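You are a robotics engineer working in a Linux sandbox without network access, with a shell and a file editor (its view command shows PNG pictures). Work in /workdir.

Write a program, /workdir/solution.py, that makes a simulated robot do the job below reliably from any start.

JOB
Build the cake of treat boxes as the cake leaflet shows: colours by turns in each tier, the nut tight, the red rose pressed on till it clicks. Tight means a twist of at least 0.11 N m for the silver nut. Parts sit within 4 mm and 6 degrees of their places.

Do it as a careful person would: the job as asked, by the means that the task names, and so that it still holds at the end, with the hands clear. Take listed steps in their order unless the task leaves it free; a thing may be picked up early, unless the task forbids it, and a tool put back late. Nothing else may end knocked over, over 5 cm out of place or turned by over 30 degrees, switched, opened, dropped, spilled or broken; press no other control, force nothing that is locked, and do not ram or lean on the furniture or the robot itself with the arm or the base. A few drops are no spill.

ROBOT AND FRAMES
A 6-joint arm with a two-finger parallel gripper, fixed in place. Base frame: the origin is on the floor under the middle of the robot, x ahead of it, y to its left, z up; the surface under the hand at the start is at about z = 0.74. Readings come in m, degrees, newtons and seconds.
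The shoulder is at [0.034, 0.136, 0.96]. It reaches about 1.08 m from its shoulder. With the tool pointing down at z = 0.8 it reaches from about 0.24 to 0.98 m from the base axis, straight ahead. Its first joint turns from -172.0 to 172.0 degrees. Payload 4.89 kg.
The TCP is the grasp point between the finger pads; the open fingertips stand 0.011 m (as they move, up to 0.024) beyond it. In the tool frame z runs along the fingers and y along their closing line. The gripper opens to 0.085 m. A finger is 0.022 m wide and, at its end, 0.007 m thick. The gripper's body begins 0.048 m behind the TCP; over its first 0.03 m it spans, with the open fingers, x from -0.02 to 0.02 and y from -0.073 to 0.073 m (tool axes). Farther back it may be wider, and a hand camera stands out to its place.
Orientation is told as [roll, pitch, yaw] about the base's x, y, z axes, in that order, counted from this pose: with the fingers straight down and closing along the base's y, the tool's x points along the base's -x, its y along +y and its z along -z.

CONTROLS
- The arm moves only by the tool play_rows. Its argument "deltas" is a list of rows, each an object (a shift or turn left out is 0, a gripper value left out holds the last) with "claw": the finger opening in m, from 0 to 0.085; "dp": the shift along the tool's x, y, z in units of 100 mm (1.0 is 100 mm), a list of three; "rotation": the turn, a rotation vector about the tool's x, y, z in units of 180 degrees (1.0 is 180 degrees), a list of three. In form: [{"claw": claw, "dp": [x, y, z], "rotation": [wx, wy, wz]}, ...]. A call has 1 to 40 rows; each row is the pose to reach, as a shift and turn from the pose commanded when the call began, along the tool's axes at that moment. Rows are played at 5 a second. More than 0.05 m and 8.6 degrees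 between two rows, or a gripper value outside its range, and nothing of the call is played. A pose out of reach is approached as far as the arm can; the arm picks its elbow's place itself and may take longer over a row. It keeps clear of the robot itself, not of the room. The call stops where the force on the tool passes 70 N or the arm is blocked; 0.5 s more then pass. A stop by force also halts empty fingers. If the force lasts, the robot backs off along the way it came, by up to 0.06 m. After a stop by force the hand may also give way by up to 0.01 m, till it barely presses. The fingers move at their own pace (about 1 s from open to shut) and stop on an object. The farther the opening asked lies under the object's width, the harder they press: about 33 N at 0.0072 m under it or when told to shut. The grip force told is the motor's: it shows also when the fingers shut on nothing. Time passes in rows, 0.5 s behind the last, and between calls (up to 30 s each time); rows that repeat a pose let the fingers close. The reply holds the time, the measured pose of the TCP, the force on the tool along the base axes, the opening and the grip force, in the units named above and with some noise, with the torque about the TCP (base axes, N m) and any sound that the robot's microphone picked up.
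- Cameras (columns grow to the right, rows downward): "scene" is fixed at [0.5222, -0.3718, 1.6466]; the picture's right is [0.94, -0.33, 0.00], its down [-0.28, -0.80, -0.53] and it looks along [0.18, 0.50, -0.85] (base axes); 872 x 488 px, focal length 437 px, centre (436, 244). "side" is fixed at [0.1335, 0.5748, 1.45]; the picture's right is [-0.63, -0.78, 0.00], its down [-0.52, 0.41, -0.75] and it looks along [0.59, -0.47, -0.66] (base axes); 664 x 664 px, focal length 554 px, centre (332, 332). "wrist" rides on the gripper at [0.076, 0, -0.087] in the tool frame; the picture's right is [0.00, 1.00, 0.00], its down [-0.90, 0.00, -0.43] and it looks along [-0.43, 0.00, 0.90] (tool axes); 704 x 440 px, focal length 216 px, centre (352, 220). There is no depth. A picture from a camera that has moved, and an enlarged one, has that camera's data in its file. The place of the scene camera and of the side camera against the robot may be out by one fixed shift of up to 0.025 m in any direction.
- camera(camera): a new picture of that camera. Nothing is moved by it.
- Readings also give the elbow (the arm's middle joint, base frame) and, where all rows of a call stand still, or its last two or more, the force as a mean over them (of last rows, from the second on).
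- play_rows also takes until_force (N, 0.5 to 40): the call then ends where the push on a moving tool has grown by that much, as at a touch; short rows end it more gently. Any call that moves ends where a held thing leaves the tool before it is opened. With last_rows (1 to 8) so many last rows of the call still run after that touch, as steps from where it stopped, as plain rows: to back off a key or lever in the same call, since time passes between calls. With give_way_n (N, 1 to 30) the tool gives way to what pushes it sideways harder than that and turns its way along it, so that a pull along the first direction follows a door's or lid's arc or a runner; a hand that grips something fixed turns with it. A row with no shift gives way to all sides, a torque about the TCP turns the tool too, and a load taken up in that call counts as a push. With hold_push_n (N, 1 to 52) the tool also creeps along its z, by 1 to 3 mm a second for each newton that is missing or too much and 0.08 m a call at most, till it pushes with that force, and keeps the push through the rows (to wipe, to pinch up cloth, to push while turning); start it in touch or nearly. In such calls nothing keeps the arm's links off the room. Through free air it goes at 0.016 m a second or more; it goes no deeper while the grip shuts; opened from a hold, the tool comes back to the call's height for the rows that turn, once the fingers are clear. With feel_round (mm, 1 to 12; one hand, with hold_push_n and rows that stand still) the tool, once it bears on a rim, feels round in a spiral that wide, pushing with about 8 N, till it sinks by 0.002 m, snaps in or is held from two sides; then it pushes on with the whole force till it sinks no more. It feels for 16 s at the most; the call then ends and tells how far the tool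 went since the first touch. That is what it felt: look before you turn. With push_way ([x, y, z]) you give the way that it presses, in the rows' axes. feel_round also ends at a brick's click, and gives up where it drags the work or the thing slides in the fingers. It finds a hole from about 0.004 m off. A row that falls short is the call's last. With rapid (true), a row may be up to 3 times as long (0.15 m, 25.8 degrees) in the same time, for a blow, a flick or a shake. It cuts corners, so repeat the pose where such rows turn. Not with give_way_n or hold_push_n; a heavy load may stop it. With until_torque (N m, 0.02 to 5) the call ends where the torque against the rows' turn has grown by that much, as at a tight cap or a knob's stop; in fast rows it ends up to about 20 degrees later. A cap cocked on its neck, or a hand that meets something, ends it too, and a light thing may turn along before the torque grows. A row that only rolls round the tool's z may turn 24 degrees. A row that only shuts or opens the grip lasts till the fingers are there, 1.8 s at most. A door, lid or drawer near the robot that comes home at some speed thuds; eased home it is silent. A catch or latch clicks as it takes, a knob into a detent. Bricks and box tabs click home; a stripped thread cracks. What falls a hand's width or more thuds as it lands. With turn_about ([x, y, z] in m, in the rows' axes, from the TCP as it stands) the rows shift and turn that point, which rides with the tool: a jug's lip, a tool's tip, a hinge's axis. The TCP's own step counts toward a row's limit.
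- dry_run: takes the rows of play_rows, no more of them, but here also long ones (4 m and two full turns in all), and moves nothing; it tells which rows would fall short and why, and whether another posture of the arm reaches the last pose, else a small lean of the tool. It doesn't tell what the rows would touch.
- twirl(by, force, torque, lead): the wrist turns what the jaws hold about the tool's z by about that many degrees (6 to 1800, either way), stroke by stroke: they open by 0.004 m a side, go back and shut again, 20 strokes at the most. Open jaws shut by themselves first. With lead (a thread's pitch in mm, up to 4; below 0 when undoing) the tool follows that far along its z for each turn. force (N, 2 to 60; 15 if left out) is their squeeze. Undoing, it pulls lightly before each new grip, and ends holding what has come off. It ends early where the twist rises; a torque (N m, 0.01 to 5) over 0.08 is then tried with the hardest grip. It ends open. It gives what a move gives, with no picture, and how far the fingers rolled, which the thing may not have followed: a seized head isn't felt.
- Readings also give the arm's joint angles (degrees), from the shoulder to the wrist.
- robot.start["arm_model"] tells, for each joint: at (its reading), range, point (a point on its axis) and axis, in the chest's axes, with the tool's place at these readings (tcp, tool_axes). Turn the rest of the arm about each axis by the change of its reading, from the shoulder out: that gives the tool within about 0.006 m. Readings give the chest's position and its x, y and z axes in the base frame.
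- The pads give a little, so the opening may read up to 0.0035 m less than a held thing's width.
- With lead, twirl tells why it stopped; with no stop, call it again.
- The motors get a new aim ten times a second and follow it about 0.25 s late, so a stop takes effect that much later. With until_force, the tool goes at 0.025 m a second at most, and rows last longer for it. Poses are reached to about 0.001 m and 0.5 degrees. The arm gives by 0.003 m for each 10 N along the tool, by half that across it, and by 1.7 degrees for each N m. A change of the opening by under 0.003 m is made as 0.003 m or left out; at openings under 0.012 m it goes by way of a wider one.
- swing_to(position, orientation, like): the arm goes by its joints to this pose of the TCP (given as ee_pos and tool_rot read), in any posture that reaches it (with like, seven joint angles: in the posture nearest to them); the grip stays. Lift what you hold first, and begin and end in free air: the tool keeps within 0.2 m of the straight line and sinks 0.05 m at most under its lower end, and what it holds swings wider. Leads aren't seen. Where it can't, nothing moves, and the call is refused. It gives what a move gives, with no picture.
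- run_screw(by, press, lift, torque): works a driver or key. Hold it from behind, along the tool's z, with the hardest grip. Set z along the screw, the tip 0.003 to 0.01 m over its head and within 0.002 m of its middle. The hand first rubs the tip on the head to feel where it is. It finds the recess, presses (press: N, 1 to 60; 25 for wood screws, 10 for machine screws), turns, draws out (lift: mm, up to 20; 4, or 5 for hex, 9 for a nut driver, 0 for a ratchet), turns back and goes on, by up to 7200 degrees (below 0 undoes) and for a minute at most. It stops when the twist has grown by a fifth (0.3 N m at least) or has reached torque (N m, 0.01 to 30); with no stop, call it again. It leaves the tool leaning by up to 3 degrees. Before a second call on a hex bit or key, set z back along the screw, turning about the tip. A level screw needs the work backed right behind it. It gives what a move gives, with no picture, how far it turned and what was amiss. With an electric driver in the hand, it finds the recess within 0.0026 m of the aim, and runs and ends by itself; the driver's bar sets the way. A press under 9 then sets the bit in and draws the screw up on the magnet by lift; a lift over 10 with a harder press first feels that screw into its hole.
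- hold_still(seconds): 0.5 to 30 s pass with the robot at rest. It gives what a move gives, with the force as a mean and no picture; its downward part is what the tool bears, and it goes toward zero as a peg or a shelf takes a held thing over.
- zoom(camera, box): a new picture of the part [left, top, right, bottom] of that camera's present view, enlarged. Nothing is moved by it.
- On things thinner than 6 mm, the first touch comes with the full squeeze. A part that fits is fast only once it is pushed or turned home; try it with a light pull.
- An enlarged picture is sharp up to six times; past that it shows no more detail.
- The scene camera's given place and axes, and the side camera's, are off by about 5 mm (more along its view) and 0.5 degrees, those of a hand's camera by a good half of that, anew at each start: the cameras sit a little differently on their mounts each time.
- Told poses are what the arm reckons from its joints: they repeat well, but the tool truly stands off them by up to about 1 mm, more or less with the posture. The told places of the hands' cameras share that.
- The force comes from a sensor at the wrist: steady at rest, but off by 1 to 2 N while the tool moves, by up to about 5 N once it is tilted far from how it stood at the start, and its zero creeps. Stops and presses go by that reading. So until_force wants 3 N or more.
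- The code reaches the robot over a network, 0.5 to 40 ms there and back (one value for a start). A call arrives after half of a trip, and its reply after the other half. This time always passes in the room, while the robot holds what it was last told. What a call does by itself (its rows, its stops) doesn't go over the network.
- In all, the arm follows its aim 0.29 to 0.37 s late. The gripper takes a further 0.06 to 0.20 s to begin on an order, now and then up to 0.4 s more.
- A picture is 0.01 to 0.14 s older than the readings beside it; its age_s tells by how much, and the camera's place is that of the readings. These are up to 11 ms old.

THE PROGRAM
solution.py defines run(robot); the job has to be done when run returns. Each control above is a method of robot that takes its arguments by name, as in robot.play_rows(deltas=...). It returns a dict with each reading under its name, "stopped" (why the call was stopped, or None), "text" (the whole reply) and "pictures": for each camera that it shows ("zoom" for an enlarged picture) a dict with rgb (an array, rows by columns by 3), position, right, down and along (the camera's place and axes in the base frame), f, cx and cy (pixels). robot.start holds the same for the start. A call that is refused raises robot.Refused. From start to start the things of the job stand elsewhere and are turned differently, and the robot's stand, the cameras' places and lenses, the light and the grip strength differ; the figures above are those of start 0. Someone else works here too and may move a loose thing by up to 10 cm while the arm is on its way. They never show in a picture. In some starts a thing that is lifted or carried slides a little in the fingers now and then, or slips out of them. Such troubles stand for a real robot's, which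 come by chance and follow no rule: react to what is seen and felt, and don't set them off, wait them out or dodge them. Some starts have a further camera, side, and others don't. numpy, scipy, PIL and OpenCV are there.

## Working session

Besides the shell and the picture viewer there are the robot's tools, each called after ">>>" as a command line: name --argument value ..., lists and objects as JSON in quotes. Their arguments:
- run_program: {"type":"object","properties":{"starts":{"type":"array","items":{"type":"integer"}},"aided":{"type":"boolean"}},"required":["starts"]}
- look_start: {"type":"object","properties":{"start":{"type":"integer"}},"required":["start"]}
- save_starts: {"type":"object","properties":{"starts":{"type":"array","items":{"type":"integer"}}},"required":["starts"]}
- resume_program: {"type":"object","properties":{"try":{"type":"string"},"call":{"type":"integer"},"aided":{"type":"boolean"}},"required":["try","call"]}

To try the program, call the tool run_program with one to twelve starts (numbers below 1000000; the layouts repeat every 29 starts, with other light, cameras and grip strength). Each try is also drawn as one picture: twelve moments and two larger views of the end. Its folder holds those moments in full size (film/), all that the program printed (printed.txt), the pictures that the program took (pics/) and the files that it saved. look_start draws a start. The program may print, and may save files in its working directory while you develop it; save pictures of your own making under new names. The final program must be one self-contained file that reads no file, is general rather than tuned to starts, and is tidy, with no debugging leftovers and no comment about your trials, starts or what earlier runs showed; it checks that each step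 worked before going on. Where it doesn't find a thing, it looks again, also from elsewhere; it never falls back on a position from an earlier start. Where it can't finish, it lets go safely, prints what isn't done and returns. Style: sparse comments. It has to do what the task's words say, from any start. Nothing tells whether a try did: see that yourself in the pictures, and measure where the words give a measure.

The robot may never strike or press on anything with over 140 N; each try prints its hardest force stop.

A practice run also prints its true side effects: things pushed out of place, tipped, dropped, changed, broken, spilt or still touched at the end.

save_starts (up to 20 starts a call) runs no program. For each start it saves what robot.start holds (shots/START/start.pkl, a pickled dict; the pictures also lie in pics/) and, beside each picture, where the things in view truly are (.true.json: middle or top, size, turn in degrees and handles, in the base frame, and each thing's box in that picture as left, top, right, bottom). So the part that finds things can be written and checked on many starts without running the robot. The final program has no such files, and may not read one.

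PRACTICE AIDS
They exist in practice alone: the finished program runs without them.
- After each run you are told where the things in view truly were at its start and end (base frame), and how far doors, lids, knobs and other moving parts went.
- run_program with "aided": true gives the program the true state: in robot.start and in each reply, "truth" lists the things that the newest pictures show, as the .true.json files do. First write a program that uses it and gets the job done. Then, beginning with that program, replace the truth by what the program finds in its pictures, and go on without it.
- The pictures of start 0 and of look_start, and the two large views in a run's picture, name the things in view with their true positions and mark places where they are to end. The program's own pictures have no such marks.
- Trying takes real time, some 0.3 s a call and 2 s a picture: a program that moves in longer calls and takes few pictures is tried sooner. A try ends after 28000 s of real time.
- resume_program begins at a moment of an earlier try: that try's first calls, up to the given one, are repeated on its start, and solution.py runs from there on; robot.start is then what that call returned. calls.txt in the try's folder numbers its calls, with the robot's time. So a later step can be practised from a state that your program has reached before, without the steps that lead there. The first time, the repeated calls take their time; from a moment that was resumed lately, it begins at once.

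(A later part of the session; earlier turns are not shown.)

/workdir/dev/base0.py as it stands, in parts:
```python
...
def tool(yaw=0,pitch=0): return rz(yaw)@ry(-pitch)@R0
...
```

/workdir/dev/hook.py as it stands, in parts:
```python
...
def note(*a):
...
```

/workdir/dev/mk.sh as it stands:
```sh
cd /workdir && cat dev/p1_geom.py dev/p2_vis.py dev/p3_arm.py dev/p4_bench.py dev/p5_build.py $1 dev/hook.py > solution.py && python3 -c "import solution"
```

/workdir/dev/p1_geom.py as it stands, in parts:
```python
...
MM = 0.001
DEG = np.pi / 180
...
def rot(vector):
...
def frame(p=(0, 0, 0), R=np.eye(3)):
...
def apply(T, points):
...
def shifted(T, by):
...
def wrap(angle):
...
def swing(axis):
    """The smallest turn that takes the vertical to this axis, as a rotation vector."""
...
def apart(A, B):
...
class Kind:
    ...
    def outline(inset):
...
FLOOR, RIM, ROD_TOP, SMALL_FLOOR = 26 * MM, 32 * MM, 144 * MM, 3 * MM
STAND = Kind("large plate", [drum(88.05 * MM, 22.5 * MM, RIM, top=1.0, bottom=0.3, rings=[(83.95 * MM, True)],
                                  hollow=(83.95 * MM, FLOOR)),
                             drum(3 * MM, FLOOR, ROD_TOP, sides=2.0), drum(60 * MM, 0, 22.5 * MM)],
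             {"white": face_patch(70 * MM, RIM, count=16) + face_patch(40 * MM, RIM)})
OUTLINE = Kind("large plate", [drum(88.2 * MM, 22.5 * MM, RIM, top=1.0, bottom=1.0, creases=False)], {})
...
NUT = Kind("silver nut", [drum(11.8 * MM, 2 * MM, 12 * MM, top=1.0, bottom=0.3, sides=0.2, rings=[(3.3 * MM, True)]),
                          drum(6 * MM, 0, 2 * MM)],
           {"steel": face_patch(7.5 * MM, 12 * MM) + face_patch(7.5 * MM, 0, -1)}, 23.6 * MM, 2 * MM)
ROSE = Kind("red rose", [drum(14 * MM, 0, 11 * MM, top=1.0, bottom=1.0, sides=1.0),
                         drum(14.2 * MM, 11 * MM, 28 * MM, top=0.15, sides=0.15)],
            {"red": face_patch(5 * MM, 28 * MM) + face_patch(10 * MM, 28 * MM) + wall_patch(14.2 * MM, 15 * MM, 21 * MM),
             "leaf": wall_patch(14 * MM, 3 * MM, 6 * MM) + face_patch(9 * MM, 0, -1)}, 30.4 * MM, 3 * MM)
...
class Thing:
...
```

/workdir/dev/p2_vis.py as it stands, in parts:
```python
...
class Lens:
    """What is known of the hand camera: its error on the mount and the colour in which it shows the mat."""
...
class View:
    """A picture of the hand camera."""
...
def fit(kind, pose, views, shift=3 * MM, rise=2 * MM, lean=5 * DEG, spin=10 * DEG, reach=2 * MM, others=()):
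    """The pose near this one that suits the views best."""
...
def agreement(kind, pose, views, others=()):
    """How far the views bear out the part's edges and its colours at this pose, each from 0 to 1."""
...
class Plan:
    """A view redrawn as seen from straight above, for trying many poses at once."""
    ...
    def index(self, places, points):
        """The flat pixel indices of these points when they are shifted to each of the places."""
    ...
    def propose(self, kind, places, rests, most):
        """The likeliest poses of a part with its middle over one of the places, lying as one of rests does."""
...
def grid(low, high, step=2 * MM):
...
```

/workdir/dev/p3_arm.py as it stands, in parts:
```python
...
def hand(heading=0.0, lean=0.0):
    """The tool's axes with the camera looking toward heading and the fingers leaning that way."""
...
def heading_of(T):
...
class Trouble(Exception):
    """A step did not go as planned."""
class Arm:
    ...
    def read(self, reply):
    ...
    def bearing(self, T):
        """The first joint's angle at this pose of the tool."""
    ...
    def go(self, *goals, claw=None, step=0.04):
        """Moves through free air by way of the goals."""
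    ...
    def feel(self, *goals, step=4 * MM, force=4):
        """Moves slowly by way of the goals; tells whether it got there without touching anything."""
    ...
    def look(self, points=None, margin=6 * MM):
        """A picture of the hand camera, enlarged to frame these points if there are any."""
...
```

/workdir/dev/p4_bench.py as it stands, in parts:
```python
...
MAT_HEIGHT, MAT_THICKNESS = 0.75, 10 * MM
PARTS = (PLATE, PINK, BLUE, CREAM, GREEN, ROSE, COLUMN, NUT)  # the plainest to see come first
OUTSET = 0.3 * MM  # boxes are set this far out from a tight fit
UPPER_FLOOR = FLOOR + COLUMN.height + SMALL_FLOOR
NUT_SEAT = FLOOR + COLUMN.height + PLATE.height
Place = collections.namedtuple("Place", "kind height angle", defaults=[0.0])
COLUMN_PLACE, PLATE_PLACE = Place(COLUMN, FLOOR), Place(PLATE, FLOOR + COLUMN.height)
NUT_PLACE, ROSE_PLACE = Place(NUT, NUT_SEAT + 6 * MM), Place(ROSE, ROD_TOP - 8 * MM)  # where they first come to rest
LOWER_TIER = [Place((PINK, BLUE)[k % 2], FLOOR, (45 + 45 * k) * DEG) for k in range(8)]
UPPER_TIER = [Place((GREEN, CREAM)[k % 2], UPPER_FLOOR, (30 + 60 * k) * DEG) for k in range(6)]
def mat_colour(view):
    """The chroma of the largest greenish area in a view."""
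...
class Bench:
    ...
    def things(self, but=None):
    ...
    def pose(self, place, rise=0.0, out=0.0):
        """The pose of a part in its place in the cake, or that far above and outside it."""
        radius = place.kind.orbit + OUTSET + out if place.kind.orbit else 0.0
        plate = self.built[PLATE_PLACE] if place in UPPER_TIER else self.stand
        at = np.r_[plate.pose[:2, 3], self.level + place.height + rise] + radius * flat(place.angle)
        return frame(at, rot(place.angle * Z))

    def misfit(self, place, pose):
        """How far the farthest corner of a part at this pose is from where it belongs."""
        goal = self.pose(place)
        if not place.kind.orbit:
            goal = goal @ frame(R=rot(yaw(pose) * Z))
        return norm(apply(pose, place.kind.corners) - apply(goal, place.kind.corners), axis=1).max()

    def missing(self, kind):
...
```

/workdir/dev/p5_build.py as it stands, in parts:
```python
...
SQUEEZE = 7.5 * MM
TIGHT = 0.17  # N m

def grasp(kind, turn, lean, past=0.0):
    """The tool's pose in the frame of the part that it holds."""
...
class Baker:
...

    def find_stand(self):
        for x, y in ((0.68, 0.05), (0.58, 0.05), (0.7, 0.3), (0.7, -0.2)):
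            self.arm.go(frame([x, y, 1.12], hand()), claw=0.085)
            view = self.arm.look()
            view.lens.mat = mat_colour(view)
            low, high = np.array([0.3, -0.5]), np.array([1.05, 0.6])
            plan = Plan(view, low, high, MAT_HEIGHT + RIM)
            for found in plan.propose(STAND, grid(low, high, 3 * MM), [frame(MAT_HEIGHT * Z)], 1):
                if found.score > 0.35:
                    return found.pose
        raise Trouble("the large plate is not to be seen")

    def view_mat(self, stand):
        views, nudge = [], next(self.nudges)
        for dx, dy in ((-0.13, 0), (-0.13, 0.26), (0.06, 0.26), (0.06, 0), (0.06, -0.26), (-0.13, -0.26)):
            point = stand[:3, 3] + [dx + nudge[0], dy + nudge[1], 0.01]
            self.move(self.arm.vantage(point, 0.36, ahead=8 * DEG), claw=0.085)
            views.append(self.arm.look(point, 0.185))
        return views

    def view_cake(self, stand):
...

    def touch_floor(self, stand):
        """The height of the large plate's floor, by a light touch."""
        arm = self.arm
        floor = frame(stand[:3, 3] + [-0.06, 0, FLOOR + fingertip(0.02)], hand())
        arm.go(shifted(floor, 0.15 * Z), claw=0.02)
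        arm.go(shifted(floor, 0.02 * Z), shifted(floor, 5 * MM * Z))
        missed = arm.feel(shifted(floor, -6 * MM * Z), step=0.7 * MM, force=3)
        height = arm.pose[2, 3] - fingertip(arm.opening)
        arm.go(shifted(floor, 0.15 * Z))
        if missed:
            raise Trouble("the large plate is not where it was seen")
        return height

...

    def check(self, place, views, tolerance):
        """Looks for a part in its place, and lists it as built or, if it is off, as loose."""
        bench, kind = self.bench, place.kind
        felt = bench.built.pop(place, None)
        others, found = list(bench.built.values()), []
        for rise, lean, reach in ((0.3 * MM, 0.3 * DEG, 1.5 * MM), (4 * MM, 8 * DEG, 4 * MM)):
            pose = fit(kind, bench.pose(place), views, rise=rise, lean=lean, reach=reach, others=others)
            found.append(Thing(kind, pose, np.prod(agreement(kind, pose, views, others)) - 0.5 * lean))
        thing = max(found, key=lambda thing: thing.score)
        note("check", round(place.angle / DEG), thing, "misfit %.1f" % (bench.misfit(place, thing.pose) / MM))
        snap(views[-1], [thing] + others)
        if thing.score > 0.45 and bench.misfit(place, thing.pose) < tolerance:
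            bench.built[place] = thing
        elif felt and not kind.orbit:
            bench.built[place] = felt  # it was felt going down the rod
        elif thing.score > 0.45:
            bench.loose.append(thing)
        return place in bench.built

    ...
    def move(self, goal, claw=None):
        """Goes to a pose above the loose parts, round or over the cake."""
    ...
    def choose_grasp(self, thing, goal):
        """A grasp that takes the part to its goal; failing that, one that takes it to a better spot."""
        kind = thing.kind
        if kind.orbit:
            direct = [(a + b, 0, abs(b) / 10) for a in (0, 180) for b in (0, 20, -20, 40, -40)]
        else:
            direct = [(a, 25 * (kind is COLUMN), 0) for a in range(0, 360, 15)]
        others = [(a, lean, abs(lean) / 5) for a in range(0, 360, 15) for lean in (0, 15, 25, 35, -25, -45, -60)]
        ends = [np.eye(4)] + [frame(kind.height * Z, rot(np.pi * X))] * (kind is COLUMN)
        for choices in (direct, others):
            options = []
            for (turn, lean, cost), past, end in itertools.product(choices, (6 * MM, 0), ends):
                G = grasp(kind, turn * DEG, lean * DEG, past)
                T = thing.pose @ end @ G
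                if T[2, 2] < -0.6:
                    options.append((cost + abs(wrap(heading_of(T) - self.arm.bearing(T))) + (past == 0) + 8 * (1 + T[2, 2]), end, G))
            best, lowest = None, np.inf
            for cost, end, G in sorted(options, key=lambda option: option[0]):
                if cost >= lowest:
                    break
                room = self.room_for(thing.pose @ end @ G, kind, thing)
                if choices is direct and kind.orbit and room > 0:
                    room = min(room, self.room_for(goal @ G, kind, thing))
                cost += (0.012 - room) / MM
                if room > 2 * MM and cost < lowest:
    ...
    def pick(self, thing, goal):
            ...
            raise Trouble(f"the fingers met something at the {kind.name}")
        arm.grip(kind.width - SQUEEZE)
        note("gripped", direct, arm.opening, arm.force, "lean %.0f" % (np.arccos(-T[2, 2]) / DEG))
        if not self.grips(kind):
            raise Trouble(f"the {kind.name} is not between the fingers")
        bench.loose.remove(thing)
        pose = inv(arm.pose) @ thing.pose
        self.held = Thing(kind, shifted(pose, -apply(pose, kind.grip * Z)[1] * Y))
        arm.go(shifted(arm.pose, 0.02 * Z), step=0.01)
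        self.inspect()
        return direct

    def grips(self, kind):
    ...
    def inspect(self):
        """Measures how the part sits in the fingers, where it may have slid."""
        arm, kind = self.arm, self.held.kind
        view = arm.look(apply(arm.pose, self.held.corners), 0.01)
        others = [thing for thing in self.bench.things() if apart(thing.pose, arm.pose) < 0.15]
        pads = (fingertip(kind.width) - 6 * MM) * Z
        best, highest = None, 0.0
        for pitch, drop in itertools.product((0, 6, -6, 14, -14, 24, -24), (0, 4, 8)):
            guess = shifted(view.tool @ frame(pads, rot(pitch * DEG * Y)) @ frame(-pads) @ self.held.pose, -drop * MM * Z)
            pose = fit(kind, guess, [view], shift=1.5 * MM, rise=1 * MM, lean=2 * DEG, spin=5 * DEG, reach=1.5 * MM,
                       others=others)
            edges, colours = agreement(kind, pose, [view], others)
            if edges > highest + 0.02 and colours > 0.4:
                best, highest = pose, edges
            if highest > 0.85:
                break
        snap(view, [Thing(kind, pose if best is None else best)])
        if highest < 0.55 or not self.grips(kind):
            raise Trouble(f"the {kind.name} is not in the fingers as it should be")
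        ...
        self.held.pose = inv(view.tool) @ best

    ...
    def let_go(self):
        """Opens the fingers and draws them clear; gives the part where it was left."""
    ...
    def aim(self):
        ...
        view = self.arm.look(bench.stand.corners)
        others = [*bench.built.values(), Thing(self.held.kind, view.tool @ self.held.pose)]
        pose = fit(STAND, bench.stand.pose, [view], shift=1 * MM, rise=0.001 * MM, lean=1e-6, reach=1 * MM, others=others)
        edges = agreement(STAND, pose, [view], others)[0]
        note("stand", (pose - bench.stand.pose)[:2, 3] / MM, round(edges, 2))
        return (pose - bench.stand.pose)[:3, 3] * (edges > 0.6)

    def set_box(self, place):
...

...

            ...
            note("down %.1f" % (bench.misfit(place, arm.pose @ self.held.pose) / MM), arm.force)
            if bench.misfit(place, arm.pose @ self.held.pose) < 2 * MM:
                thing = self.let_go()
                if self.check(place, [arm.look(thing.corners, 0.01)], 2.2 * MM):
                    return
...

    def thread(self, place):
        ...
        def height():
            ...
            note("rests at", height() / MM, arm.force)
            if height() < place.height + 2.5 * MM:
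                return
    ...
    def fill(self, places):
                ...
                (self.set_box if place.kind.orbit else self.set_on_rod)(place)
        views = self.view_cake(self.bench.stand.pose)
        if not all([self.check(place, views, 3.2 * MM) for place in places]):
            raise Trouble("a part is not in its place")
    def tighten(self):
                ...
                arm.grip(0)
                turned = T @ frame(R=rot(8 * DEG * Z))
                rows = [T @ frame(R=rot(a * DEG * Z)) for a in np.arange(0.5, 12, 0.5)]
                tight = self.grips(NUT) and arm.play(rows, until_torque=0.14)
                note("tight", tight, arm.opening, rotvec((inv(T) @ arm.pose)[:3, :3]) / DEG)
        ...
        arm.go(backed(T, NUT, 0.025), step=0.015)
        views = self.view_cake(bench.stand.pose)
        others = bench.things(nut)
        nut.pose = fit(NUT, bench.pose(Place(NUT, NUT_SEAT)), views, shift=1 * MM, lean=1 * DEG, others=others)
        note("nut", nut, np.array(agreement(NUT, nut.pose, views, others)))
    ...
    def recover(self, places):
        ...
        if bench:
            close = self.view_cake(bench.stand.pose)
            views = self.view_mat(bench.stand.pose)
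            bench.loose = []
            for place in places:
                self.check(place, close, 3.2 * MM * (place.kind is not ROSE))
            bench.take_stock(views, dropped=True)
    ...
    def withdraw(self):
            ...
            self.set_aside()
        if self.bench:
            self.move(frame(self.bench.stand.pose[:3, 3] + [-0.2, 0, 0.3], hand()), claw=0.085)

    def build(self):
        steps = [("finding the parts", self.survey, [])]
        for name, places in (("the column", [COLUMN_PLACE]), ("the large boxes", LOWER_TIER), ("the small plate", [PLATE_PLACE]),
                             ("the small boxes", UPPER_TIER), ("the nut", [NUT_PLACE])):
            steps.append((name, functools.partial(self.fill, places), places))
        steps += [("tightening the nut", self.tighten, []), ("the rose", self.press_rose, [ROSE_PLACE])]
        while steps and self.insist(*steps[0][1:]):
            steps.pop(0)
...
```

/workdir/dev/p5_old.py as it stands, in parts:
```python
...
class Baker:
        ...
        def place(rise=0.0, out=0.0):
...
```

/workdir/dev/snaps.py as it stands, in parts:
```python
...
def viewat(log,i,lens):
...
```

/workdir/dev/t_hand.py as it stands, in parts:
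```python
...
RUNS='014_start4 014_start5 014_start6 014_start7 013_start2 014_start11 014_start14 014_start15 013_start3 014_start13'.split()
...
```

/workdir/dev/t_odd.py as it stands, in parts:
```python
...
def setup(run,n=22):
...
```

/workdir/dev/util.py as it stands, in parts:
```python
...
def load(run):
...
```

View /workdir/runs/014_start13/film/00_0s.png

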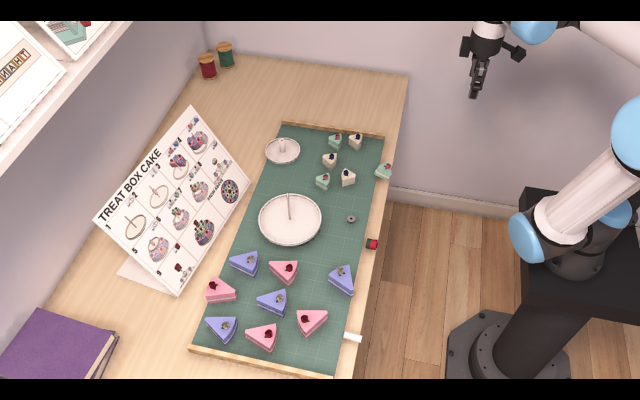

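```bash
cd /workdir && cp dev/p5_build.py dev/p5_v14.py && python3 - <<'E'
import re
def sub(path, pairs):
    s=open(path).read()
    for a,b in pairs:
        assert s.count(a)==1,(path,a,s.count(a))
        s=s.replace(a,b)
    open(path,'w').write(s)

sub('dev/p4_bench.py',[
('''OUTSET = 0.3 * MM  # boxes are set this far out from a tight fit
''','''SEATED = 2.8 * MM  # the most that a part's corner may be off its place
'''),
('''        radius = place.kind.orbit + OUTSET + out if place.kind.orbit else 0.0
''','''        radius = place.kind.orbit + out if place.kind.orbit else 0.0
'''),
('''        return norm(apply(pose, place.kind.corners) - apply(goal, place.kind.corners), axis=1).max()
''','''        off = (apply(pose, place.kind.corners) - apply(goal, place.kind.corners)) * [1, 1, 0.7]  # heights are less sure
        return norm(off, axis=1).max()

    def move_cake(self, by):
        for thing in [self.stand, *self.built.values()]:
            thing.pose = shifted(thing.pose, by)
'''),
('ROSE_PLACE = Place(NUT, NUT_SEAT + 6 * MM), Place(ROSE, ROD_TOP - 8 * MM)','ROSE_PLACE = Place(NUT, NUT_SEAT + 6 * MM), Place(ROSE, ROD_TOP - 7 * MM)'),
])
sub('dev/p5_build.py',[
('TIGHT = 0.17  # N m','''TIGHT, PROOF = 0.15, 0.13  # N m: the nut is tightened to the first, and must then withstand the second
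SLIDES = sorted(itertools.product((0, 6, -6, 14, -14, 24, -24), (0, 4, 8), (0, 8, -8)),  # pitch, drop in mm, spin
                key=lambda slide: np.abs(slide) @ [2, 3, 2])'''),
('''            view.lens.mat = mat_colour(view)
            low, high = np.array([0.3, -0.5]), np.array([1.05, 0.6])
            plan = Plan(view, low, high, MAT_HEIGHT + RIM)
            for found in plan.propose(STAND, grid(low, high, 3 * MM), [frame(MAT_HEIGHT * Z)], 1):
                if found.score > 0.35:
                    return found.pose
        raise Trouble("the large plate is not to be seen")
''','''            if self.bench:
                kind, level = OUTLINE, self.bench.level
            else:
                kind, level, view.lens.mat = STAND, MAT_HEIGHT, mat_colour(view)
            low, high = np.array([0.3, -0.5]), np.array([1.05, 0.6])
            for found in Plan(view, low, high, level + RIM).propose(kind, grid(low, high, 3 * MM), [frame(level * Z)], 1):
                if found.score > (0.35 if kind is STAND else 0.2):
                    return found.pose
        raise Trouble("the large plate is not to be seen")
'''),
('''            self.arm.go(frame([x, y, 1.12], hand()), claw=0.085)''','''            self.move(frame([x, y, 1.12], hand()), claw=0.085)'''),
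('''    def touch_floor(self, stand):''','''    def follow_cake(self):
        """Views the cake from two sides, and looks round for it if it is not where it was."""
        bench = self.bench
        for _ in range(2):
            views = self.view_cake(bench.stand.pose)
            shift, edges = bench.stand_shift(views, 4 * MM)
            note("follow", shift / MM, round(edges, 2))
            if edges > 0.6:
                bench.move_cake(shift * (norm(shift) > 0.6 * MM))
                return views
            bench.move_cake((self.find_stand() - bench.stand.pose)[:3, 3])
        raise Trouble("the large plate could not be measured")

    def touch_floor(self, stand):'''),
('''    def check(self, place, views, tolerance):''','''    def check(self, place, views):'''),
('''        if thing.score > 0.45 and bench.misfit(place, thing.pose) < tolerance:
''','''        if thing.score > 0.45 and bench.misfit(place, thing.pose) < SEATED and kind is not ROSE:
'''),
('''            direct = [(a + b, 0, abs(b) / 10) for a in (0, 180) for b in (0, 20, -20, 40, -40)]
        else:
''','''            # The camera makes a box out best from its rounded side.
            direct = [(side + turn, 0, cost + abs(turn) / 10)
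                      for side, cost in ((180, 0), (0, 16)) for turn in range(-60, 61, 20)]
        else:
            axis = thing.pose[:3, 2]
            thing.pose = frame(thing.pose[:3, 3], rot(swing(axis)) @ rot(np.arctan2(axis[1], axis[0]) * Z))
'''),
('''itertools.product(choices, (6 * MM, 0), ends):
                G = grasp(kind, turn * DEG, lean * DEG, past)
''','''itertools.product(choices, (6, 3, 0), ends):
                G = grasp(kind, turn * DEG, lean * DEG, past * MM)
'''),
('''                if T[2, 2] < -0.6:
                    options.append((cost + abs(wrap(heading_of(T) - self.arm.bearing(T))) + (past == 0) + 8 * (1 + T[2, 2]), end, G))
''','''                if T[2, 2] < -0.6 and (lean or past == 6):
                    twist = abs(wrap(heading_of(T) - self.arm.bearing(T)))
                    options.append((cost + twist - past / 6 + 8 * (1 + T[2, 2]), end, G))
'''),
('''        arm.go(shifted(arm.pose, 0.02 * Z), step=0.01)
        self.inspect()
''','''        if not arm.feel(*[shifted(arm.pose, 0.02 * Z)] * 2, force=10):
            raise Trouble(f"the {kind.name} does not come along")
        self.inspect()
'''),
('''        for pitch, drop in itertools.product((0, 6, -6, 14, -14, 24, -24), (0, 4, 8)):
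            guess = shifted(view.tool @ frame(pads, rot(pitch * DEG * Y)) @ frame(-pads) @ self.held.pose, -drop * MM * Z)
            pose = fit(kind, guess, [view], shift=1.5 * MM, rise=1 * MM, lean=2 * DEG, spin=5 * DEG, reach=1.5 * MM,
                       others=others)
            edges, colours = agreement(kind, pose, [view], others)
            if edges > highest + 0.02 and colours > 0.4:
                best, highest = pose, edges
''','''        expected = apply(view.tool, self.held.corners)
        for pitch, drop, spin in SLIDES:
            guess = view.tool @ frame(pads, rot(pitch * DEG * Y)) @ frame(-pads) @ self.held.pose @ frame(R=rot(spin * DEG * Z))
            pose = fit(kind, shifted(guess, -drop * MM * Z), [view], 1.5 * MM, 1 * MM, 2 * DEG, 5 * DEG, 1.5 * MM, others)
            edges, colours = agreement(kind, pose, [view], others)
            score = edges + 0.05 * np.exp(-(norm(apply(pose, kind.corners) - expected, axis=1).max() / 0.003) ** 2)
            if score > highest + 0.02 and colours > 0.4:
                best, highest = pose, score
'''),
('''        if highest < 0.55 or not self.grips(kind):''','''        if highest < 0.58 or not self.grips(kind):'''),
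('''        others = [*bench.built.values(), Thing(self.held.kind, view.tool @ self.held.pose)]
        pose = fit(STAND, bench.stand.pose, [view], shift=1 * MM, rise=0.001 * MM, lean=1e-6, reach=1 * MM, others=others)
        edges = agreement(STAND, pose, [view], others)[0]
        note("stand", (pose - bench.stand.pose)[:2, 3] / MM, round(edges, 2))
        return (pose - bench.stand.pose)[:3, 3] * (edges > 0.6)
''','''        shift, edges = bench.stand_shift([view], 1 * MM, [Thing(self.held.kind, view.tool @ self.held.pose)])
        note("stand", shift[:2] / MM, round(edges, 2))
        if edges < 0.5 or norm(shift) > 2 * MM:
            raise Trouble("the cake is not where it was")
        return shift
'''),
('''            if bench.misfit(place, arm.pose @ self.held.pose) < 2 * MM:
                thing = self.let_go()
                if self.check(place, [arm.look(thing.corners, 0.01)], 2.2 * MM):''','''            if bench.misfit(place, arm.pose @ self.held.pose) < 0.65 * SEATED:
                thing = self.let_go()
                if self.check(place, [arm.look(thing.corners, 0.01)]):'''),
('''            if height() < place.height + 2.5 * MM:''','''            if height() < place.height + 3 * MM:'''),
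('''        views = self.view_cake(self.bench.stand.pose)
        if not all([self.check(place, views, 3.2 * MM) for place in places]):''','''        views = self.follow_cake()
        if not all([self.check(place, views) for place in places]):'''),
('''                turned = T @ frame(R=rot(8 * DEG * Z))
''',''),
('until_torque=0.14','until_torque=PROOF'),
('''        views = self.view_cake(bench.stand.pose)
        others = bench.things(nut)
''','''        views = self.follow_cake()
        others = bench.things(nut)
'''),
('''            close = self.view_cake(bench.stand.pose)
            views = self.view_mat(bench.stand.pose)
''','''            close = self.follow_cake()
            views = self.view_mat(bench.stand.pose)
'''),
('''self.check(place, close, 3.2 * MM * (place.kind is not ROSE))''','''self.check(place, close)'''),
])
sub('dev/p4_bench.py',[
('''    def move_cake(self, by):''','''    def stand_shift(self, views, reach, held=()):
        """How far the views show the large plate to be from where it was, and how well they show it."""
        pose, others = self.stand.pose, [*self.built.values(), *held]
        pose = fit(STAND, pose, views, shift=reach, rise=0.001 * MM, lean=1e-6, reach=reach, others=others)
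        return (pose - self.stand.pose)[:3, 3] * [1, 1, 0], agreement(STAND, pose, views, others)[0]

    def move_cake(self, by):'''),
])
E
sh dev/mk.sh; grep -h " stand \[" runs/014*/out.txt runs/013*/out.txt| awk '{print $NF}' | sort -n | head -8 | tr '\n' ' '
cat > dev/t_follow.py <<'E'
exec(open('/workdir/dev/t_hand.py').read().split("if __name__")[0])
for run in RUNS:
    log,lens,bench,_=setup(run); ev=pickle.load(open(f'/workdir/runs/{run}/events.pkl','rb'))
    seen=set(); out=[]
    PL={(p.kind.name,round(p.angle,3)):p for p in [COLUMN_PLACE,PLATE_PLACE,NUT_PLACE]+LOWER_TIER+UPPER_TIER}
    for e in ev:
        if e[0]!='check': continue
        if e[4]==2 and e[1] not in seen:
            seen.add(e[1])
            idx=[i for i in range(e[1],0,-1) if log[i][0]=='zoom'][:8]
            if log[e[1]-4][0]=='zoom' and log[e[1]-6][0]=='zoom' and log[e[1]-8][0]=='zoom' and log[e[1]-10][0]=='zoom' and log[e[1]-14][0]=='zoom' and log[e[1]-12][0]=='zoom': idx=idx[6:]
            views=[viewat(log,i,lens)[0] for i in idx[:2]]
            a=bench.stand_shift(views,4*MM)
            bench.move_cake(np.array([3,-2,0])*MM); b=bench.stand_shift(views,4*MM); bench.move_cake(-np.array([3,-2,0])*MM)
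            out.append('%d: %s %.2f | %s %.2f'%(len(bench.built),a[0][:2]/MM,a[1],b[0][:2]/MM+[3,-2],b[1]))
        if e[5] is not None: bench.built[PL[e[2],round(e[3],3)]]=Thing(KINDS[e[2]],e[5])
    print(run); print('   '+'\n   '.join(out))
E
python3 dev/t_follow.py | head -70
```

```text
0.62 0.73 0.74 0.75 0.76 0.79 0.79 0.79 014_start4
   0: [ 0.03 -0.03] 0.70 | [ 0.03 -0.04] 0.70
   9: [0.09 0.03] 0.73 | [ 0.11 -0.02] 0.72
   9: [ 0.08 -0.04] 0.49 | [ 2.2  -1.26] 0.34
   12: [ 0.09 -0.01] 0.74 | [ 0.08 -0.01] 0.71
   16: [ 0.02 -0.02] 0.70 | [ 0.84 -1.9 ] 0.54
   16: [0.06 0.06] 0.56 | [ 0.35 -0.21] 0.48
014_start5
   0: [ 0.21 -0.02] 0.73 | [ 0.21 -0.02] 0.73
   9: [0.13 0.01] 0.73 | [0.15 0.02] 0.72
   9: [ 0.05 -0.1 ] 0.50 | [ 1.37 -1.64] 0.36
   16: [-0.01 -0.12] 0.78 | [-0.   -0.12] 0.74
   16: [ 0.15 -0.19] 0.63 | [ 0.17 -0.18] 0.59
014_start6
   0: [0.13 0.11] 0.68 | [0.14 0.1 ] 0.68
   9: [ 0.01 -0.11] 0.85 | [ 0.01 -0.11] 0.83
   9: [-0.37  0.64] 0.84 | [ 4.07 -0.12] 0.63
   9: [ 0.01 -0.05] 0.56 | [ 1.59 -1.69] 0.36
   12: [0.01 0.12] 0.83 | [-0.01  0.11] 0.79
   16: [ 0.   -0.02] 0.77 | [-0.01 -0.03] 0.73
   16: [0.13 0.26] 0.66 | [0.11 0.25] 0.63
014_start7
   0: [ 0.1 -0.1] 0.73 | [ 0.1  -0.11] 0.73
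   9: [0.23 0.12] 0.82 | [0.22 0.11] 0.80
   9: [-0.01 -0.02] 0.56 | [ 1.49 -1.56] 0.37
   16: [0.1 0.1] 0.89 | [0.09 0.1 ] 0.85
   16: [0.12 0.23] 0.65 | [ 1.21 -1.63] 0.44
013_start2
   0: [ 0.12 -0.11] 0.68 | [ 0.12 -0.13] 0.68
   9: [ 0.41 -0.24] 0.75 | [ 0.43 -0.27] 0.74
   9: [ 0.22 -0.21] 0.47 | [ 2.04 -1.66] 0.36
   11: [ 0.43 -0.51] 0.63 | [ 0.44 -0.56] 0.63
   16: [ 0.26 -0.44] 0.64 | [ 0.27 -0.53] 0.63
   16: [ 0.16 -0.23] 0.64 | [ 0.18 -0.23] 0.60
014_start11
   0: [ 0.32 -0.06] 0.75 | [ 0.32 -0.07] 0.75
   9: [0.14 0.01] 0.81 | [ 0.14 -0.  ] 0.79
   9: [ 0.28 -0.19] 0.51 | [ 1.8  -1.81] 0.34
   11: [0.12 0.07] 0.79 | [0.11 0.07] 0.77
   16: [ 0.25 -0.02] 0.76 | [ 0.25 -0.02] 0.73
   16: [-0.02  0.23] 0.67 | [-0.02  0.25] 0.64
014_start14
   0: [0.07 0.1 ] 0.70 | [0.07 0.1 ] 0.70
   9: [0.12 0.02] 0.71 | [ 0.14 -0.08] 0.70
   9: [ 0.28 -0.06] 0.57 | [ 2.16 -1.04] 0.38
   13: [ 0.25 -0.05] 0.78 | [ 0.25 -0.08] 0.76
   16: [ 0.2  -0.19] 0.74 | [ 0.22 -0.21] 0.72
   16: [0.15 0.1 ] 0.63 | [0.15 0.09] 0.60
014_start15
   0: [ 0.19 -0.02] 0.79 | [ 0.19 -0.02] 0.79
   9: [0.07 0.03] 0.84 | [0.07 0.03] 0.82
   9: [ 0.01 -0.15] 0.58 | [ 1.81 -1.37] 0.36
   16: [ 0.04 -0.03] 0.85 | [ 0.03 -0.02] 0.82
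   16: [0.01 0.29] 0.74 | [-0.    0.28] 0.70
013_start3
   0: [ 0.1  -0.15] 0.70 | [ 0.1  -0.16] 0.70
   9: [ 0.02 -0.54] 0.74 | [ 0.01 -0.56] 0.76
   9: [ 0.31 -0.  ] 0.46 | [ 0.7  -1.92] 0.39
   11: [ 0.04 -0.47] 0.66 | [ 0.06 -0.49] 0.66
   13: [ 0.23 -0.51] 0.69 | [ 0.21 -0.55] 0.69
   16: [ 0.12 -0.29] 0.68 | [ 0.13 -0.3 ] 0.69
   16: [-0.29 -0.09] 0.53 | [ 0.81 -1.07] 0.38
014_start13
   0: [0.17 0.05] 0.90 | [0.16 0.05] 0.90
   0: [0.02 0.11] 0.64 | [0.04 0.1 ] 0.64
   9: [ 0.16 -0.14] 0.79 | [ 0.16 -0.14] 0.77
   9: [ 0.12 -0.05] 0.51 | [ 1.43 -1.72] 0.37
   12: [ 0.09 -0.08] 0.77 | [ 0.09 -0.08] 0.74
   16: [ 0.13 -0.1 ] 0.81 | [ 0.13 -0.1 ] 0.79
   16: [-0.1  -0.27] 0.60 | [ 0.89 -2.14] 0.46
```

```bash
cd /workdir && python3 - <<'E'
s=open('dev/p4_bench.py').read()
a=s.index('    def stand_shift'); b=s.index('    def move_cake')
s=s[:a]+'''    def stand_shift(self, views, held=()):
        """How far the views show the large plate to be from where it was, and how well they show its outline."""
        pose, others, masked = self.stand.pose, [*self.built.values(), *held], [view.masked() for view in views]
        for kind, seen, reach in ((OUTLINE, masked, 6 * MM), (STAND, views, 1 * MM)):
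            pose = fit(kind, pose, seen, shift=reach, rise=0.001 * MM, lean=1e-6, reach=reach, others=others)
        return (pose - self.stand.pose)[:3, 3] * [1, 1, 0], agreement(OUTLINE, pose, masked, others)[0]

'''+s[b:]
open('dev/p4_bench.py','w').write(s)
s=open('dev/t_follow.py').read().replace('views,4*MM','views').replace("bench.move_cake(-np.array([3,-2,0])*MM)","bench.move_cake(np.array([27,12,0])*MM); c=bench.stand_shift(views); bench.move_cake(-np.array([30,10,0])*MM)").replace("%.2f'%(","%.2f | %.2f'%(").replace("b[1]))","b[1],c[1]))")
s=s.replace("            seen.add(e[1])\n","            seen.add(e[1])\n            if e[2] in ('column','small plate','silver nut') and e[5] is not None: bench.built[PL[e[2],0]]=Thing(KINDS[e[2]],e[5])\n")
open('dev/t_follow.py','w').write(s)
E
python3 dev/t_follow.py | head -70
```

```text
014_start4
   1: [ 0.01 -0.06] 0.51 | [ 0.01 -0.06] 0.51 | 0.06
   9: [0.09 0.03] 0.51 | [ 0.1  -0.01] 0.46 | 0.03
   10: [ 0.11 -0.05] 0.49 | [ 0.12 -0.06] 0.46 | 0.02
   12: [ 0.07 -0.01] 0.67 | [ 0.07 -0.02] 0.64 | 0.02
   16: [ 0.02 -0.02] 0.60 | [ 0.03 -0.03] 0.55 | 0.04
   17: [-0.    0.04] 0.53 | [0.02 0.03] 0.49 | 0.04
014_start5
   1: [ 0.2  -0.02] 0.43 | [ 0.2  -0.02] 0.43 | 0.05
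   9: [0.14 0.02] 0.72 | [0.15 0.03] 0.69 | 0.04
   10: [-0.   -0.11] 0.54 | [ 0.01 -0.11] 0.52 | 0.02
   16: [-0.01 -0.12] 0.61 | [ 0.   -0.11] 0.59 | 0.04
   17: [ 0.13 -0.2 ] 0.64 | [ 0.16 -0.18] 0.61 | 0.04
014_start6
   1: [0.12 0.1 ] 0.62 | [0.12 0.1 ] 0.62 | 0.05
   9: [ 0.01 -0.11] 0.69 | [ 0.01 -0.11] 0.69 | 0.03
   9: [-0.37  0.66] 0.61 | [-0.37  0.68] 0.61 | 0.51
   10: [ 0.01 -0.04] 0.63 | [ 0.01 -0.05] 0.60 | 0.02
   12: [0.02 0.12] 0.68 | [0.   0.11] 0.65 | 0.02
   16: [ 0.01 -0.03] 0.69 | [-0.   -0.03] 0.66 | 0.03
   17: [0.17 0.26] 0.72 | [0.15 0.24] 0.68 | 0.03
014_start7
   1: [ 0.09 -0.11] 0.41 | [ 0.09 -0.11] 0.41 | 0.05
   9: [0.22 0.11] 0.69 | [0.21 0.12] 0.65 | 0.04
   10: [ 0.04 -0.02] 0.63 | [ 0.04 -0.02] 0.61 | 0.04
   16: [0.1 0.1] 0.66 | [0.1 0.1] 0.63 | 0.04
   17: [0.13 0.21] 0.59 | [0.15 0.21] 0.55 | 0.05
013_start2
   1: [ 0.11 -0.14] 0.32 | [ 0.11 -0.14] 0.32 | 0.05
   9: [ 0.41 -0.23] 0.44 | [ 0.42 -0.29] 0.42 | 0.02
   10: [ 0.22 -0.2 ] 0.45 | [ 0.22 -0.27] 0.42 | 0.03
   11: [ 0.41 -0.5 ] 0.46 | [ 0.43 -0.53] 0.44 | 0.03
   16: [ 0.26 -0.44] 0.41 | [ 0.25 -0.5 ] 0.39 | 0.04
   17: [ 0.19 -0.23] 0.66 | [ 0.2  -0.23] 0.62 | 0.04
014_start11
   1: [ 0.31 -0.07] 0.43 | [ 0.31 -0.07] 0.43 | 0.04
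   9: [0.14 0.01] 0.68 | [0.14 0.01] 0.66 | 0.03
   10: [ 0.25 -0.19] 0.55 | [ 0.24 -0.19] 0.52 | 0.04
   11: [0.11 0.07] 0.63 | [0.1  0.07] 0.60 | 0.04
   16: [ 0.25 -0.02] 0.56 | [ 0.24 -0.02] 0.53 | 0.03
   17: [-0.02  0.24] 0.63 | [-0.02  0.25] 0.61 | 0.04
014_start14
   1: [0.07 0.09] 0.38 | [0.07 0.09] 0.38 | 0.05
   9: [ 0.13 -0.  ] 0.45 | [ 0.13 -0.08] 0.38 | 0.03
   10: [ 0.26 -0.07] 0.55 | [ 0.26 -0.08] 0.51 | 0.02
   13: [ 0.26 -0.06] 0.58 | [ 0.25 -0.07] 0.54 | 0.03
   16: [ 0.2 -0.2] 0.44 | [ 0.22 -0.2 ] 0.41 | 0.03
   17: [0.18 0.11] 0.52 | [0.19 0.1 ] 0.47 | 0.03
014_start15
   1: [ 0.18 -0.03] 0.67 | [ 0.18 -0.03] 0.67 | 0.04
   9: [0.08 0.03] 0.69 | [0.07 0.03] 0.66 | 0.03
   10: [-0.02 -0.14] 0.68 | [-0.04 -0.13] 0.65 | 0.04
   16: [ 0.04 -0.03] 0.66 | [ 0.03 -0.02] 0.63 | 0.04
   17: [0.02 0.29] 0.73 | [0.01 0.29] 0.69 | 0.04
013_start3
   1: [ 0.12 -0.13] 0.56 | [ 0.12 -0.13] 0.56 | 0.04
   9: [ 0.02 -0.5 ] 0.43 | [ 0.01 -0.5 ] 0.40 | 0.04
   10: [ 0.29 -0.01] 0.49 | [ 0.31 -0.04] 0.46 | 0.02
   11: [ 0.05 -0.44] 0.48 | [ 0.06 -0.46] 0.45 | 0.02
   13: [ 0.22 -0.52] 0.49 | [ 0.22 -0.53] 0.46 | 0.04
   16: [ 0.13 -0.26] 0.48 | [ 0.11 -0.28] 0.45 | 0.05
   17: [0.04 1.25] 0.46 | [0.08 1.25] 0.43 | 0.03
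014_start13
   0: [0.16 0.05] 0.66 | [0.16 0.05] 0.66 | 0.05
   1: [0.   0.11] 0.58 | [0.   0.11] 0.58 | 0.06
   9: [ 0.17 -0.15] 0.53 | [ 0.17 -0.15] 0.47 | 0.03
   10: [ 0.13 -0.05] 0.51 | [ 0.14 -0.05] 0.46 | 0.05
   12: [ 0.08 -0.07] 0.44 | [ 0.07 -0.07] 0.38 | 0.04
   16: [ 0.13 -0.1 ] 0.66 | [ 0.13 -0.1 ] 0.62 | 0.06
   17: [-0.14 -0.28] 0.45 | [-0.14 -0.27] 0.39 | 0.03
```

```bash
cd /workdir && python3 - <<'E'
s=open('dev/p4_bench.py').read()
a=s.index('    def stand_shift'); b=s.index('    def move_cake')
s=s[:a]+'''    def stand_shift(self, views, held=()):
        """How far the views show the large plate to be from where it was; None if they don't show it there."""
        pose, others = self.stand.pose, [*self.built.values(), *held]
        stages = ((OUTLINE, [view.masked() for view in views], 6 * MM), (STAND, views, 1 * MM))
        for kind, seen, reach in stages:
            pose = fit(kind, pose, seen, shift=reach, rise=0.001 * MM, lean=1e-6, reach=reach, others=others)
        edges = np.mean([agreement(kind, pose, seen, others)[0] for kind, seen, _ in stages])
        note("stand", (pose - self.stand.pose)[:2, 3] / MM, round(edges, 2))
        return (pose - self.stand.pose)[:3, 3] * [1, 1, 0] if edges > 0.3 else None

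'''+s[b:]
open('dev/p4_bench.py','w').write(s)
s=open('dev/p5_build.py').read()
for a,b in [('''            shift, edges = bench.stand_shift(views, 4 * MM)
            note("follow", shift / MM, round(edges, 2))
            if edges > 0.6:
                bench.move_cake(shift * (norm(shift) > 0.6 * MM))
''','''            shift = bench.stand_shift(views)
            if shift is not None:
                bench.move_cake(shift * (norm(shift) > 0.8 * MM))
'''),('''        shift, edges = bench.stand_shift([view], 1 * MM, [Thing(self.held.kind, view.tool @ self.held.pose)])
        note("stand", shift[:2] / MM, round(edges, 2))
        if edges < 0.5 or norm(shift) > 2 * MM:
''','''        shift = bench.stand_shift([view], [Thing(self.held.kind, view.tool @ self.held.pose)])
        if shift is None or norm(shift) > 2 * MM:
''')]:
    assert a in s; s=s.replace(a,b)
open('dev/p5_build.py','w').write(s)
E
cat > dev/t_follow.py <<'E'
exec(open('/workdir/dev/t_hand.py').read().split("if __name__")[0])
L=[]
def note(*a): L.append('%s %.2f'%a[1:])
for run in RUNS:
    log,lens,bench,_=setup(run); ev=pickle.load(open(f'/workdir/runs/{run}/events.pkl','rb'))
    aims={int(l[1:].split()[0]):l.split('stand')[1].strip() for l in open(f'/workdir/runs/{run}/out.txt') if ' stand [' in l}
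    print(run)
    for e in ev:
        if e[0]=='inspect' and e[1]+1 in aims:
            v=viewat(log,e[1]+1,lens)[0]
            bench.built={i:Thing(KINDS[n],T) for i,(n,T) in enumerate(e[6][1:]) if apart(T,bench.stand.pose)<0.08}
            held=[Thing(KINDS[e[2]],v.tool@e[4])]
            L.clear(); bench.stand_shift([v],held); bench.move_cake(np.array([20,10,0])*MM); bench.stand_shift([v],held); bench.move_cake(-np.array([20,10,0])*MM)
            print('   ',e[2],aims[e[1]+1],'|',L[0],'|',L[1].split()[-1])
E
python3 dev/t_follow.py; sh dev/mk.sh
cat > dev/t_find.py <<'E'
exec(open('/workdir/dev/t_hand.py').read().split("if __name__")[0])
for run in RUNS:
    log,lens,bench,_=setup(run)
    i=[i for i,l in enumerate(log) if l[0]=='camera'][0]
    last=log[-1][2]
    out=[]
    for v in [viewat(log,i,lens)[0]]+([View(last['pictures']['wrist'],last['width'],lens)] if 'wrist' in last.get('pictures',{}) else []):
        low, high = np.array([0.3, -0.5]), np.array([1.05, 0.6])
        t=time.time()
        out+=[((f.pose-bench.stand.pose)[:2,3].round(4)/MM,round(float(f.score),2)) for f in Plan(v, low, high, bench.level + RIM).propose(OUTLINE, grid(low, high, 3 * MM), [frame(bench.level * Z)], 2)]
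    print(run,out,round(time.time()-t,1))
E
python3 dev/t_find.py
```

```text
014_start4
    column [ 0.59 -0.17] 0.92 | [ 0.64 -0.17] 0.75 | 0.75
    small plate [-0.19  0.36] 0.79 | [-0.2   0.39] 0.83 | 0.15
    silver nut [-0.24  0.25] 0.84 | [-0.24  0.24] 0.82 | 0.16
    red rose [0.05 0.75] 0.91 | [0.05 0.81] 0.89 | 0.21
014_start5
    column [0.46 0.07] 0.92 | [0.51 0.07] 0.71 | 0.71
    small plate [-0.02 -0.07] 0.92 | [-0.02 -0.09] 0.86 | 0.13
    silver nut [ 0.   -0.11] 0.89 | [-0.01 -0.11] 0.89 | 0.16
    red rose [-0.16 -0.25] 0.85 | [-0.16 -0.26] 0.86 | 0.16
    red rose [-0.18 -0.36] 0.76 | [-0.18 -0.38] 0.80 | 0.17
014_start6
    column [0.49 0.09] 0.95 | [0.54 0.09] 0.77 | 0.77
    small plate [-0.01  0.29] 0.91 | [0.   0.31] 0.86 | 0.16
    silver nut [-0.35  0.32] 0.93 | [-0.37  0.33] 0.87 | 0.14
    red rose [-0.57  0.35] 0.88 | [-0.59  0.36] 0.82 | 0.14
014_start7
    column [ 0.43 -0.07] 0.94 | [ 0.48 -0.07] 0.64 | 0.65
    small plate [0.1  0.13] 0.89 | [0.1  0.14] 0.86 | 0.18
    silver nut [-0.01  0.09] 0.92 | [-0.02  0.09] 0.88 | 0.16
    red rose [0.16 0.12] 0.88 | [0.15 0.11] 0.87 | 0.16
013_start2
    column [ 0.51 -0.28] 0.89 | [ 0.55 -0.29] 0.76 | 0.76
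    small plate [0.18 0.  ] 0.79 | [ 0.21 -0.  ] 0.80 | 0.18
    silver nut [0.06 0.07] 0.82 | [0.09 0.06] 0.84 | 0.18
    red rose [-0.53  0.02] 0.62 | [-0.55 -0.  ] 0.71 | 0.16
014_start11
    column [ 0.41 -0.02] 0.91 | [ 0.47 -0.01] 0.65 | 0.64
    small plate [-0.26 -0.03] 0.73 | [-0.27 -0.07] 0.78 | 0.08
    silver nut [-0.19 -0.08] 0.84 | [-0.2  -0.08] 0.83 | 0.11
    red rose [-0.6   0.27] 0.74 | [-0.62  0.3 ] 0.74 | 0.13
014_start14
    column [0.21 0.08] 0.93 | [0.24 0.09] 0.75 | 0.75
    small plate [-0.06  0.21] 0.88 | [-0.08  0.22] 0.90 | 0.15
    silver nut [-0.08  0.26] 0.91 | [-0.08  0.27] 0.90 | 0.16
    red rose [-0.02  0.34] 0.86 | [-0.02  0.31] 0.88 | 0.13
014_start15
    column [0.09 0.18] 0.95 | [0.11 0.17] 0.75 | 0.75
    small plate [0.18 0.11] 0.93 | [0.17 0.1 ] 0.94 | 0.15
    silver nut [0.02 0.04] 0.87 | [0.01 0.04] 0.87 | 0.17
    red rose [0.12 0.13] 0.87 | [0.11 0.11] 0.88 | 0.14
013_start3
    column [ 0.87 -0.11] 0.86 | [ 0.92 -0.12] 0.75 | 0.75
    small plate [0.05 0.17] 0.82 | [0.04 0.19] 0.82 | 0.14
    silver nut [-0.14  0.32] 0.89 | [-0.15  0.32] 0.87 | 0.19
    red rose [-0.23  0.23] 0.75 | [-0.24  0.24] 0.77 | 0.16
014_start13
    column [0.42 0.11] 0.94 | [0.45 0.11] 0.82 | 0.82
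    small plate [-0.05  0.18] 0.79 | [-0.05  0.18] 0.81 | 0.13
    silver nut [0.14 0.21] 0.92 | [0.15 0.21] 0.88 | 0.14
    red rose [-0.06  0.1 ] 0.88 | [-0.07  0.11] 0.87 | 0.17
014_start4 [(array([-0.8,  0.5]), 0.89), (array([ 38.2, 297.5]), 0.31)] 0.4
014_start5 [(array([-1.5,  1.6]), 0.84), (array([  1.5, 298.6]), 0.31)] 0.4
014_start6 [(array([ 1.7, -0.8]), 0.82), (array([-73.3, 296.2]), 0.33)] 0.3
014_start7 [(array([ 1.3, -1.3]), 0.86), (array([ 34.3, 298.7]), 0.36)] 0.3
013_start2 [(array([-1.1,  0. ]), 0.91), (array([ 40.9, 291. ]), 0.33)] 0.4
014_start11 [(array([0.8, 1.1]), 0.88), (array([ 27.8, 298.1]), 0.35)] 0.3
014_start14 [(array([ 1.9, -1. ]), 0.83), (array([ 28.9, 296. ]), 0.39)] 0.4
014_start15 [(array([-1.3,  0.7]), 0.9), (array([-79.3, 300.7]), 0.38)] 0.3
013_start3 [(array([ 1.5, -0.5]), 0.9), (array([ 25.5, 257.5]), 0.3)] 0.3
014_start13 [(array([ 1.8, -0.2]), 0.85), (array([-160.2, -294.2]), 0.29)] 0.4
```

```bash
cd /workdir && cat > dev/t_find.py <<'E'
exec(open('/workdir/dev/t_hand.py').read().split("if __name__")[0])
for run in RUNS+['013_start1']:
    log=load(run); lens=Lens()
    i=[i for i,l in enumerate(log) if l[0]=='camera'][0]
    v=viewat(log,i,lens)[0]; lens.mat=mat_colour(v)
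    low, high = np.array([0.3, -0.5]), np.array([1.05, 0.6])
    print(run,[[round(float(f.score),2) for f in Plan(v, low, high, L + RIM).propose(K, grid(low, high, 3 * MM), [frame(L * Z)], 2)] for K in (OUTLINE,STAND) for L in (0.735,0.75,0.765)])
E
python3 dev/t_find.py
```

```text
014_start4 [[0.66, 0.31], [0.89, 0.32], [0.79, 0.29], [0.53, 0.17], [0.66, 0.18], [0.78, 0.17]]
014_start5 [[0.62, 0.3], [0.76, 0.31], [0.9, 0.29], [0.49, 0.12], [0.6, 0.12], [0.75, 0.13]]
014_start6 [[0.69, 0.34], [0.88, 0.33], [0.71, 0.31], [0.59, 0.13], [0.67], [0.74]]
014_start7 [[0.65, 0.37], [0.87, 0.37], [0.71, 0.38], [0.55, 0.13], [0.66, 0.14], [0.75, 0.14]]
013_start2 [[0.59, 0.35], [0.92, 0.32], [0.72, 0.37], [0.52, 0.15], [0.65, 0.15], [0.79, 0.15]]
014_start11 [[0.61, 0.29], [0.75, 0.34], [0.91, 0.33], [0.51], [0.61], [0.75]]
014_start14 [[0.67, 0.37], [0.88, 0.39], [0.78, 0.35], [0.54, 0.12], [0.68], [0.77]]
014_start15 [[0.65, 0.3], [0.92, 0.38], [0.7, 0.41], [0.53, 0.14], [0.73, 0.16], [0.74, 0.16]]
013_start3 [[0.73, 0.3], [0.89, 0.3], [0.68, 0.33], [0.59, 0.17], [0.75, 0.18], [0.75, 0.17]]
014_start13 [[0.64, 0.27], [0.85, 0.28], [0.78, 0.29], [0.51, 0.12], [0.63, 0.12], [0.76, 0.13]]
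013_start1 [[0.53, 0.28], [0.64, 0.28], [0.93, 0.3], [0.42], [0.53], [0.69]]
```

```bash
cd /workdir && python3 - <<'E'
s=open('dev/p5_build.py').read()
a=s.index('    def find_stand'); b=s.index('    def view_mat')
s=s[:a]+'''    def find_stand(self):
        low, high = np.array([0.3, -0.5]), np.array([1.05, 0.6])
        level = self.bench.level if self.bench else MAT_HEIGHT
        for x, y in ((0.68, 0.05), (0.58, 0.05), (0.7, 0.3), (0.7, -0.2)):
            self.move(frame([x, y, 1.12], hand()), claw=0.085)
            view = self.arm.look()
            if not self.bench:
                view.lens.mat = mat_colour(view)
            plan = Plan(view, low, high, level + RIM)
            for found in plan.propose(OUTLINE, grid(low, high, 3 * MM), [frame(level * Z)], 1):
                if found.score > 0.46:
                    return found.pose
        raise Trouble("the large plate is not to be seen")

'''+s[b:]
open('dev/p5_build.py','w').write(s)
E
sh dev/mk.sh
```

```text
(no output)
```

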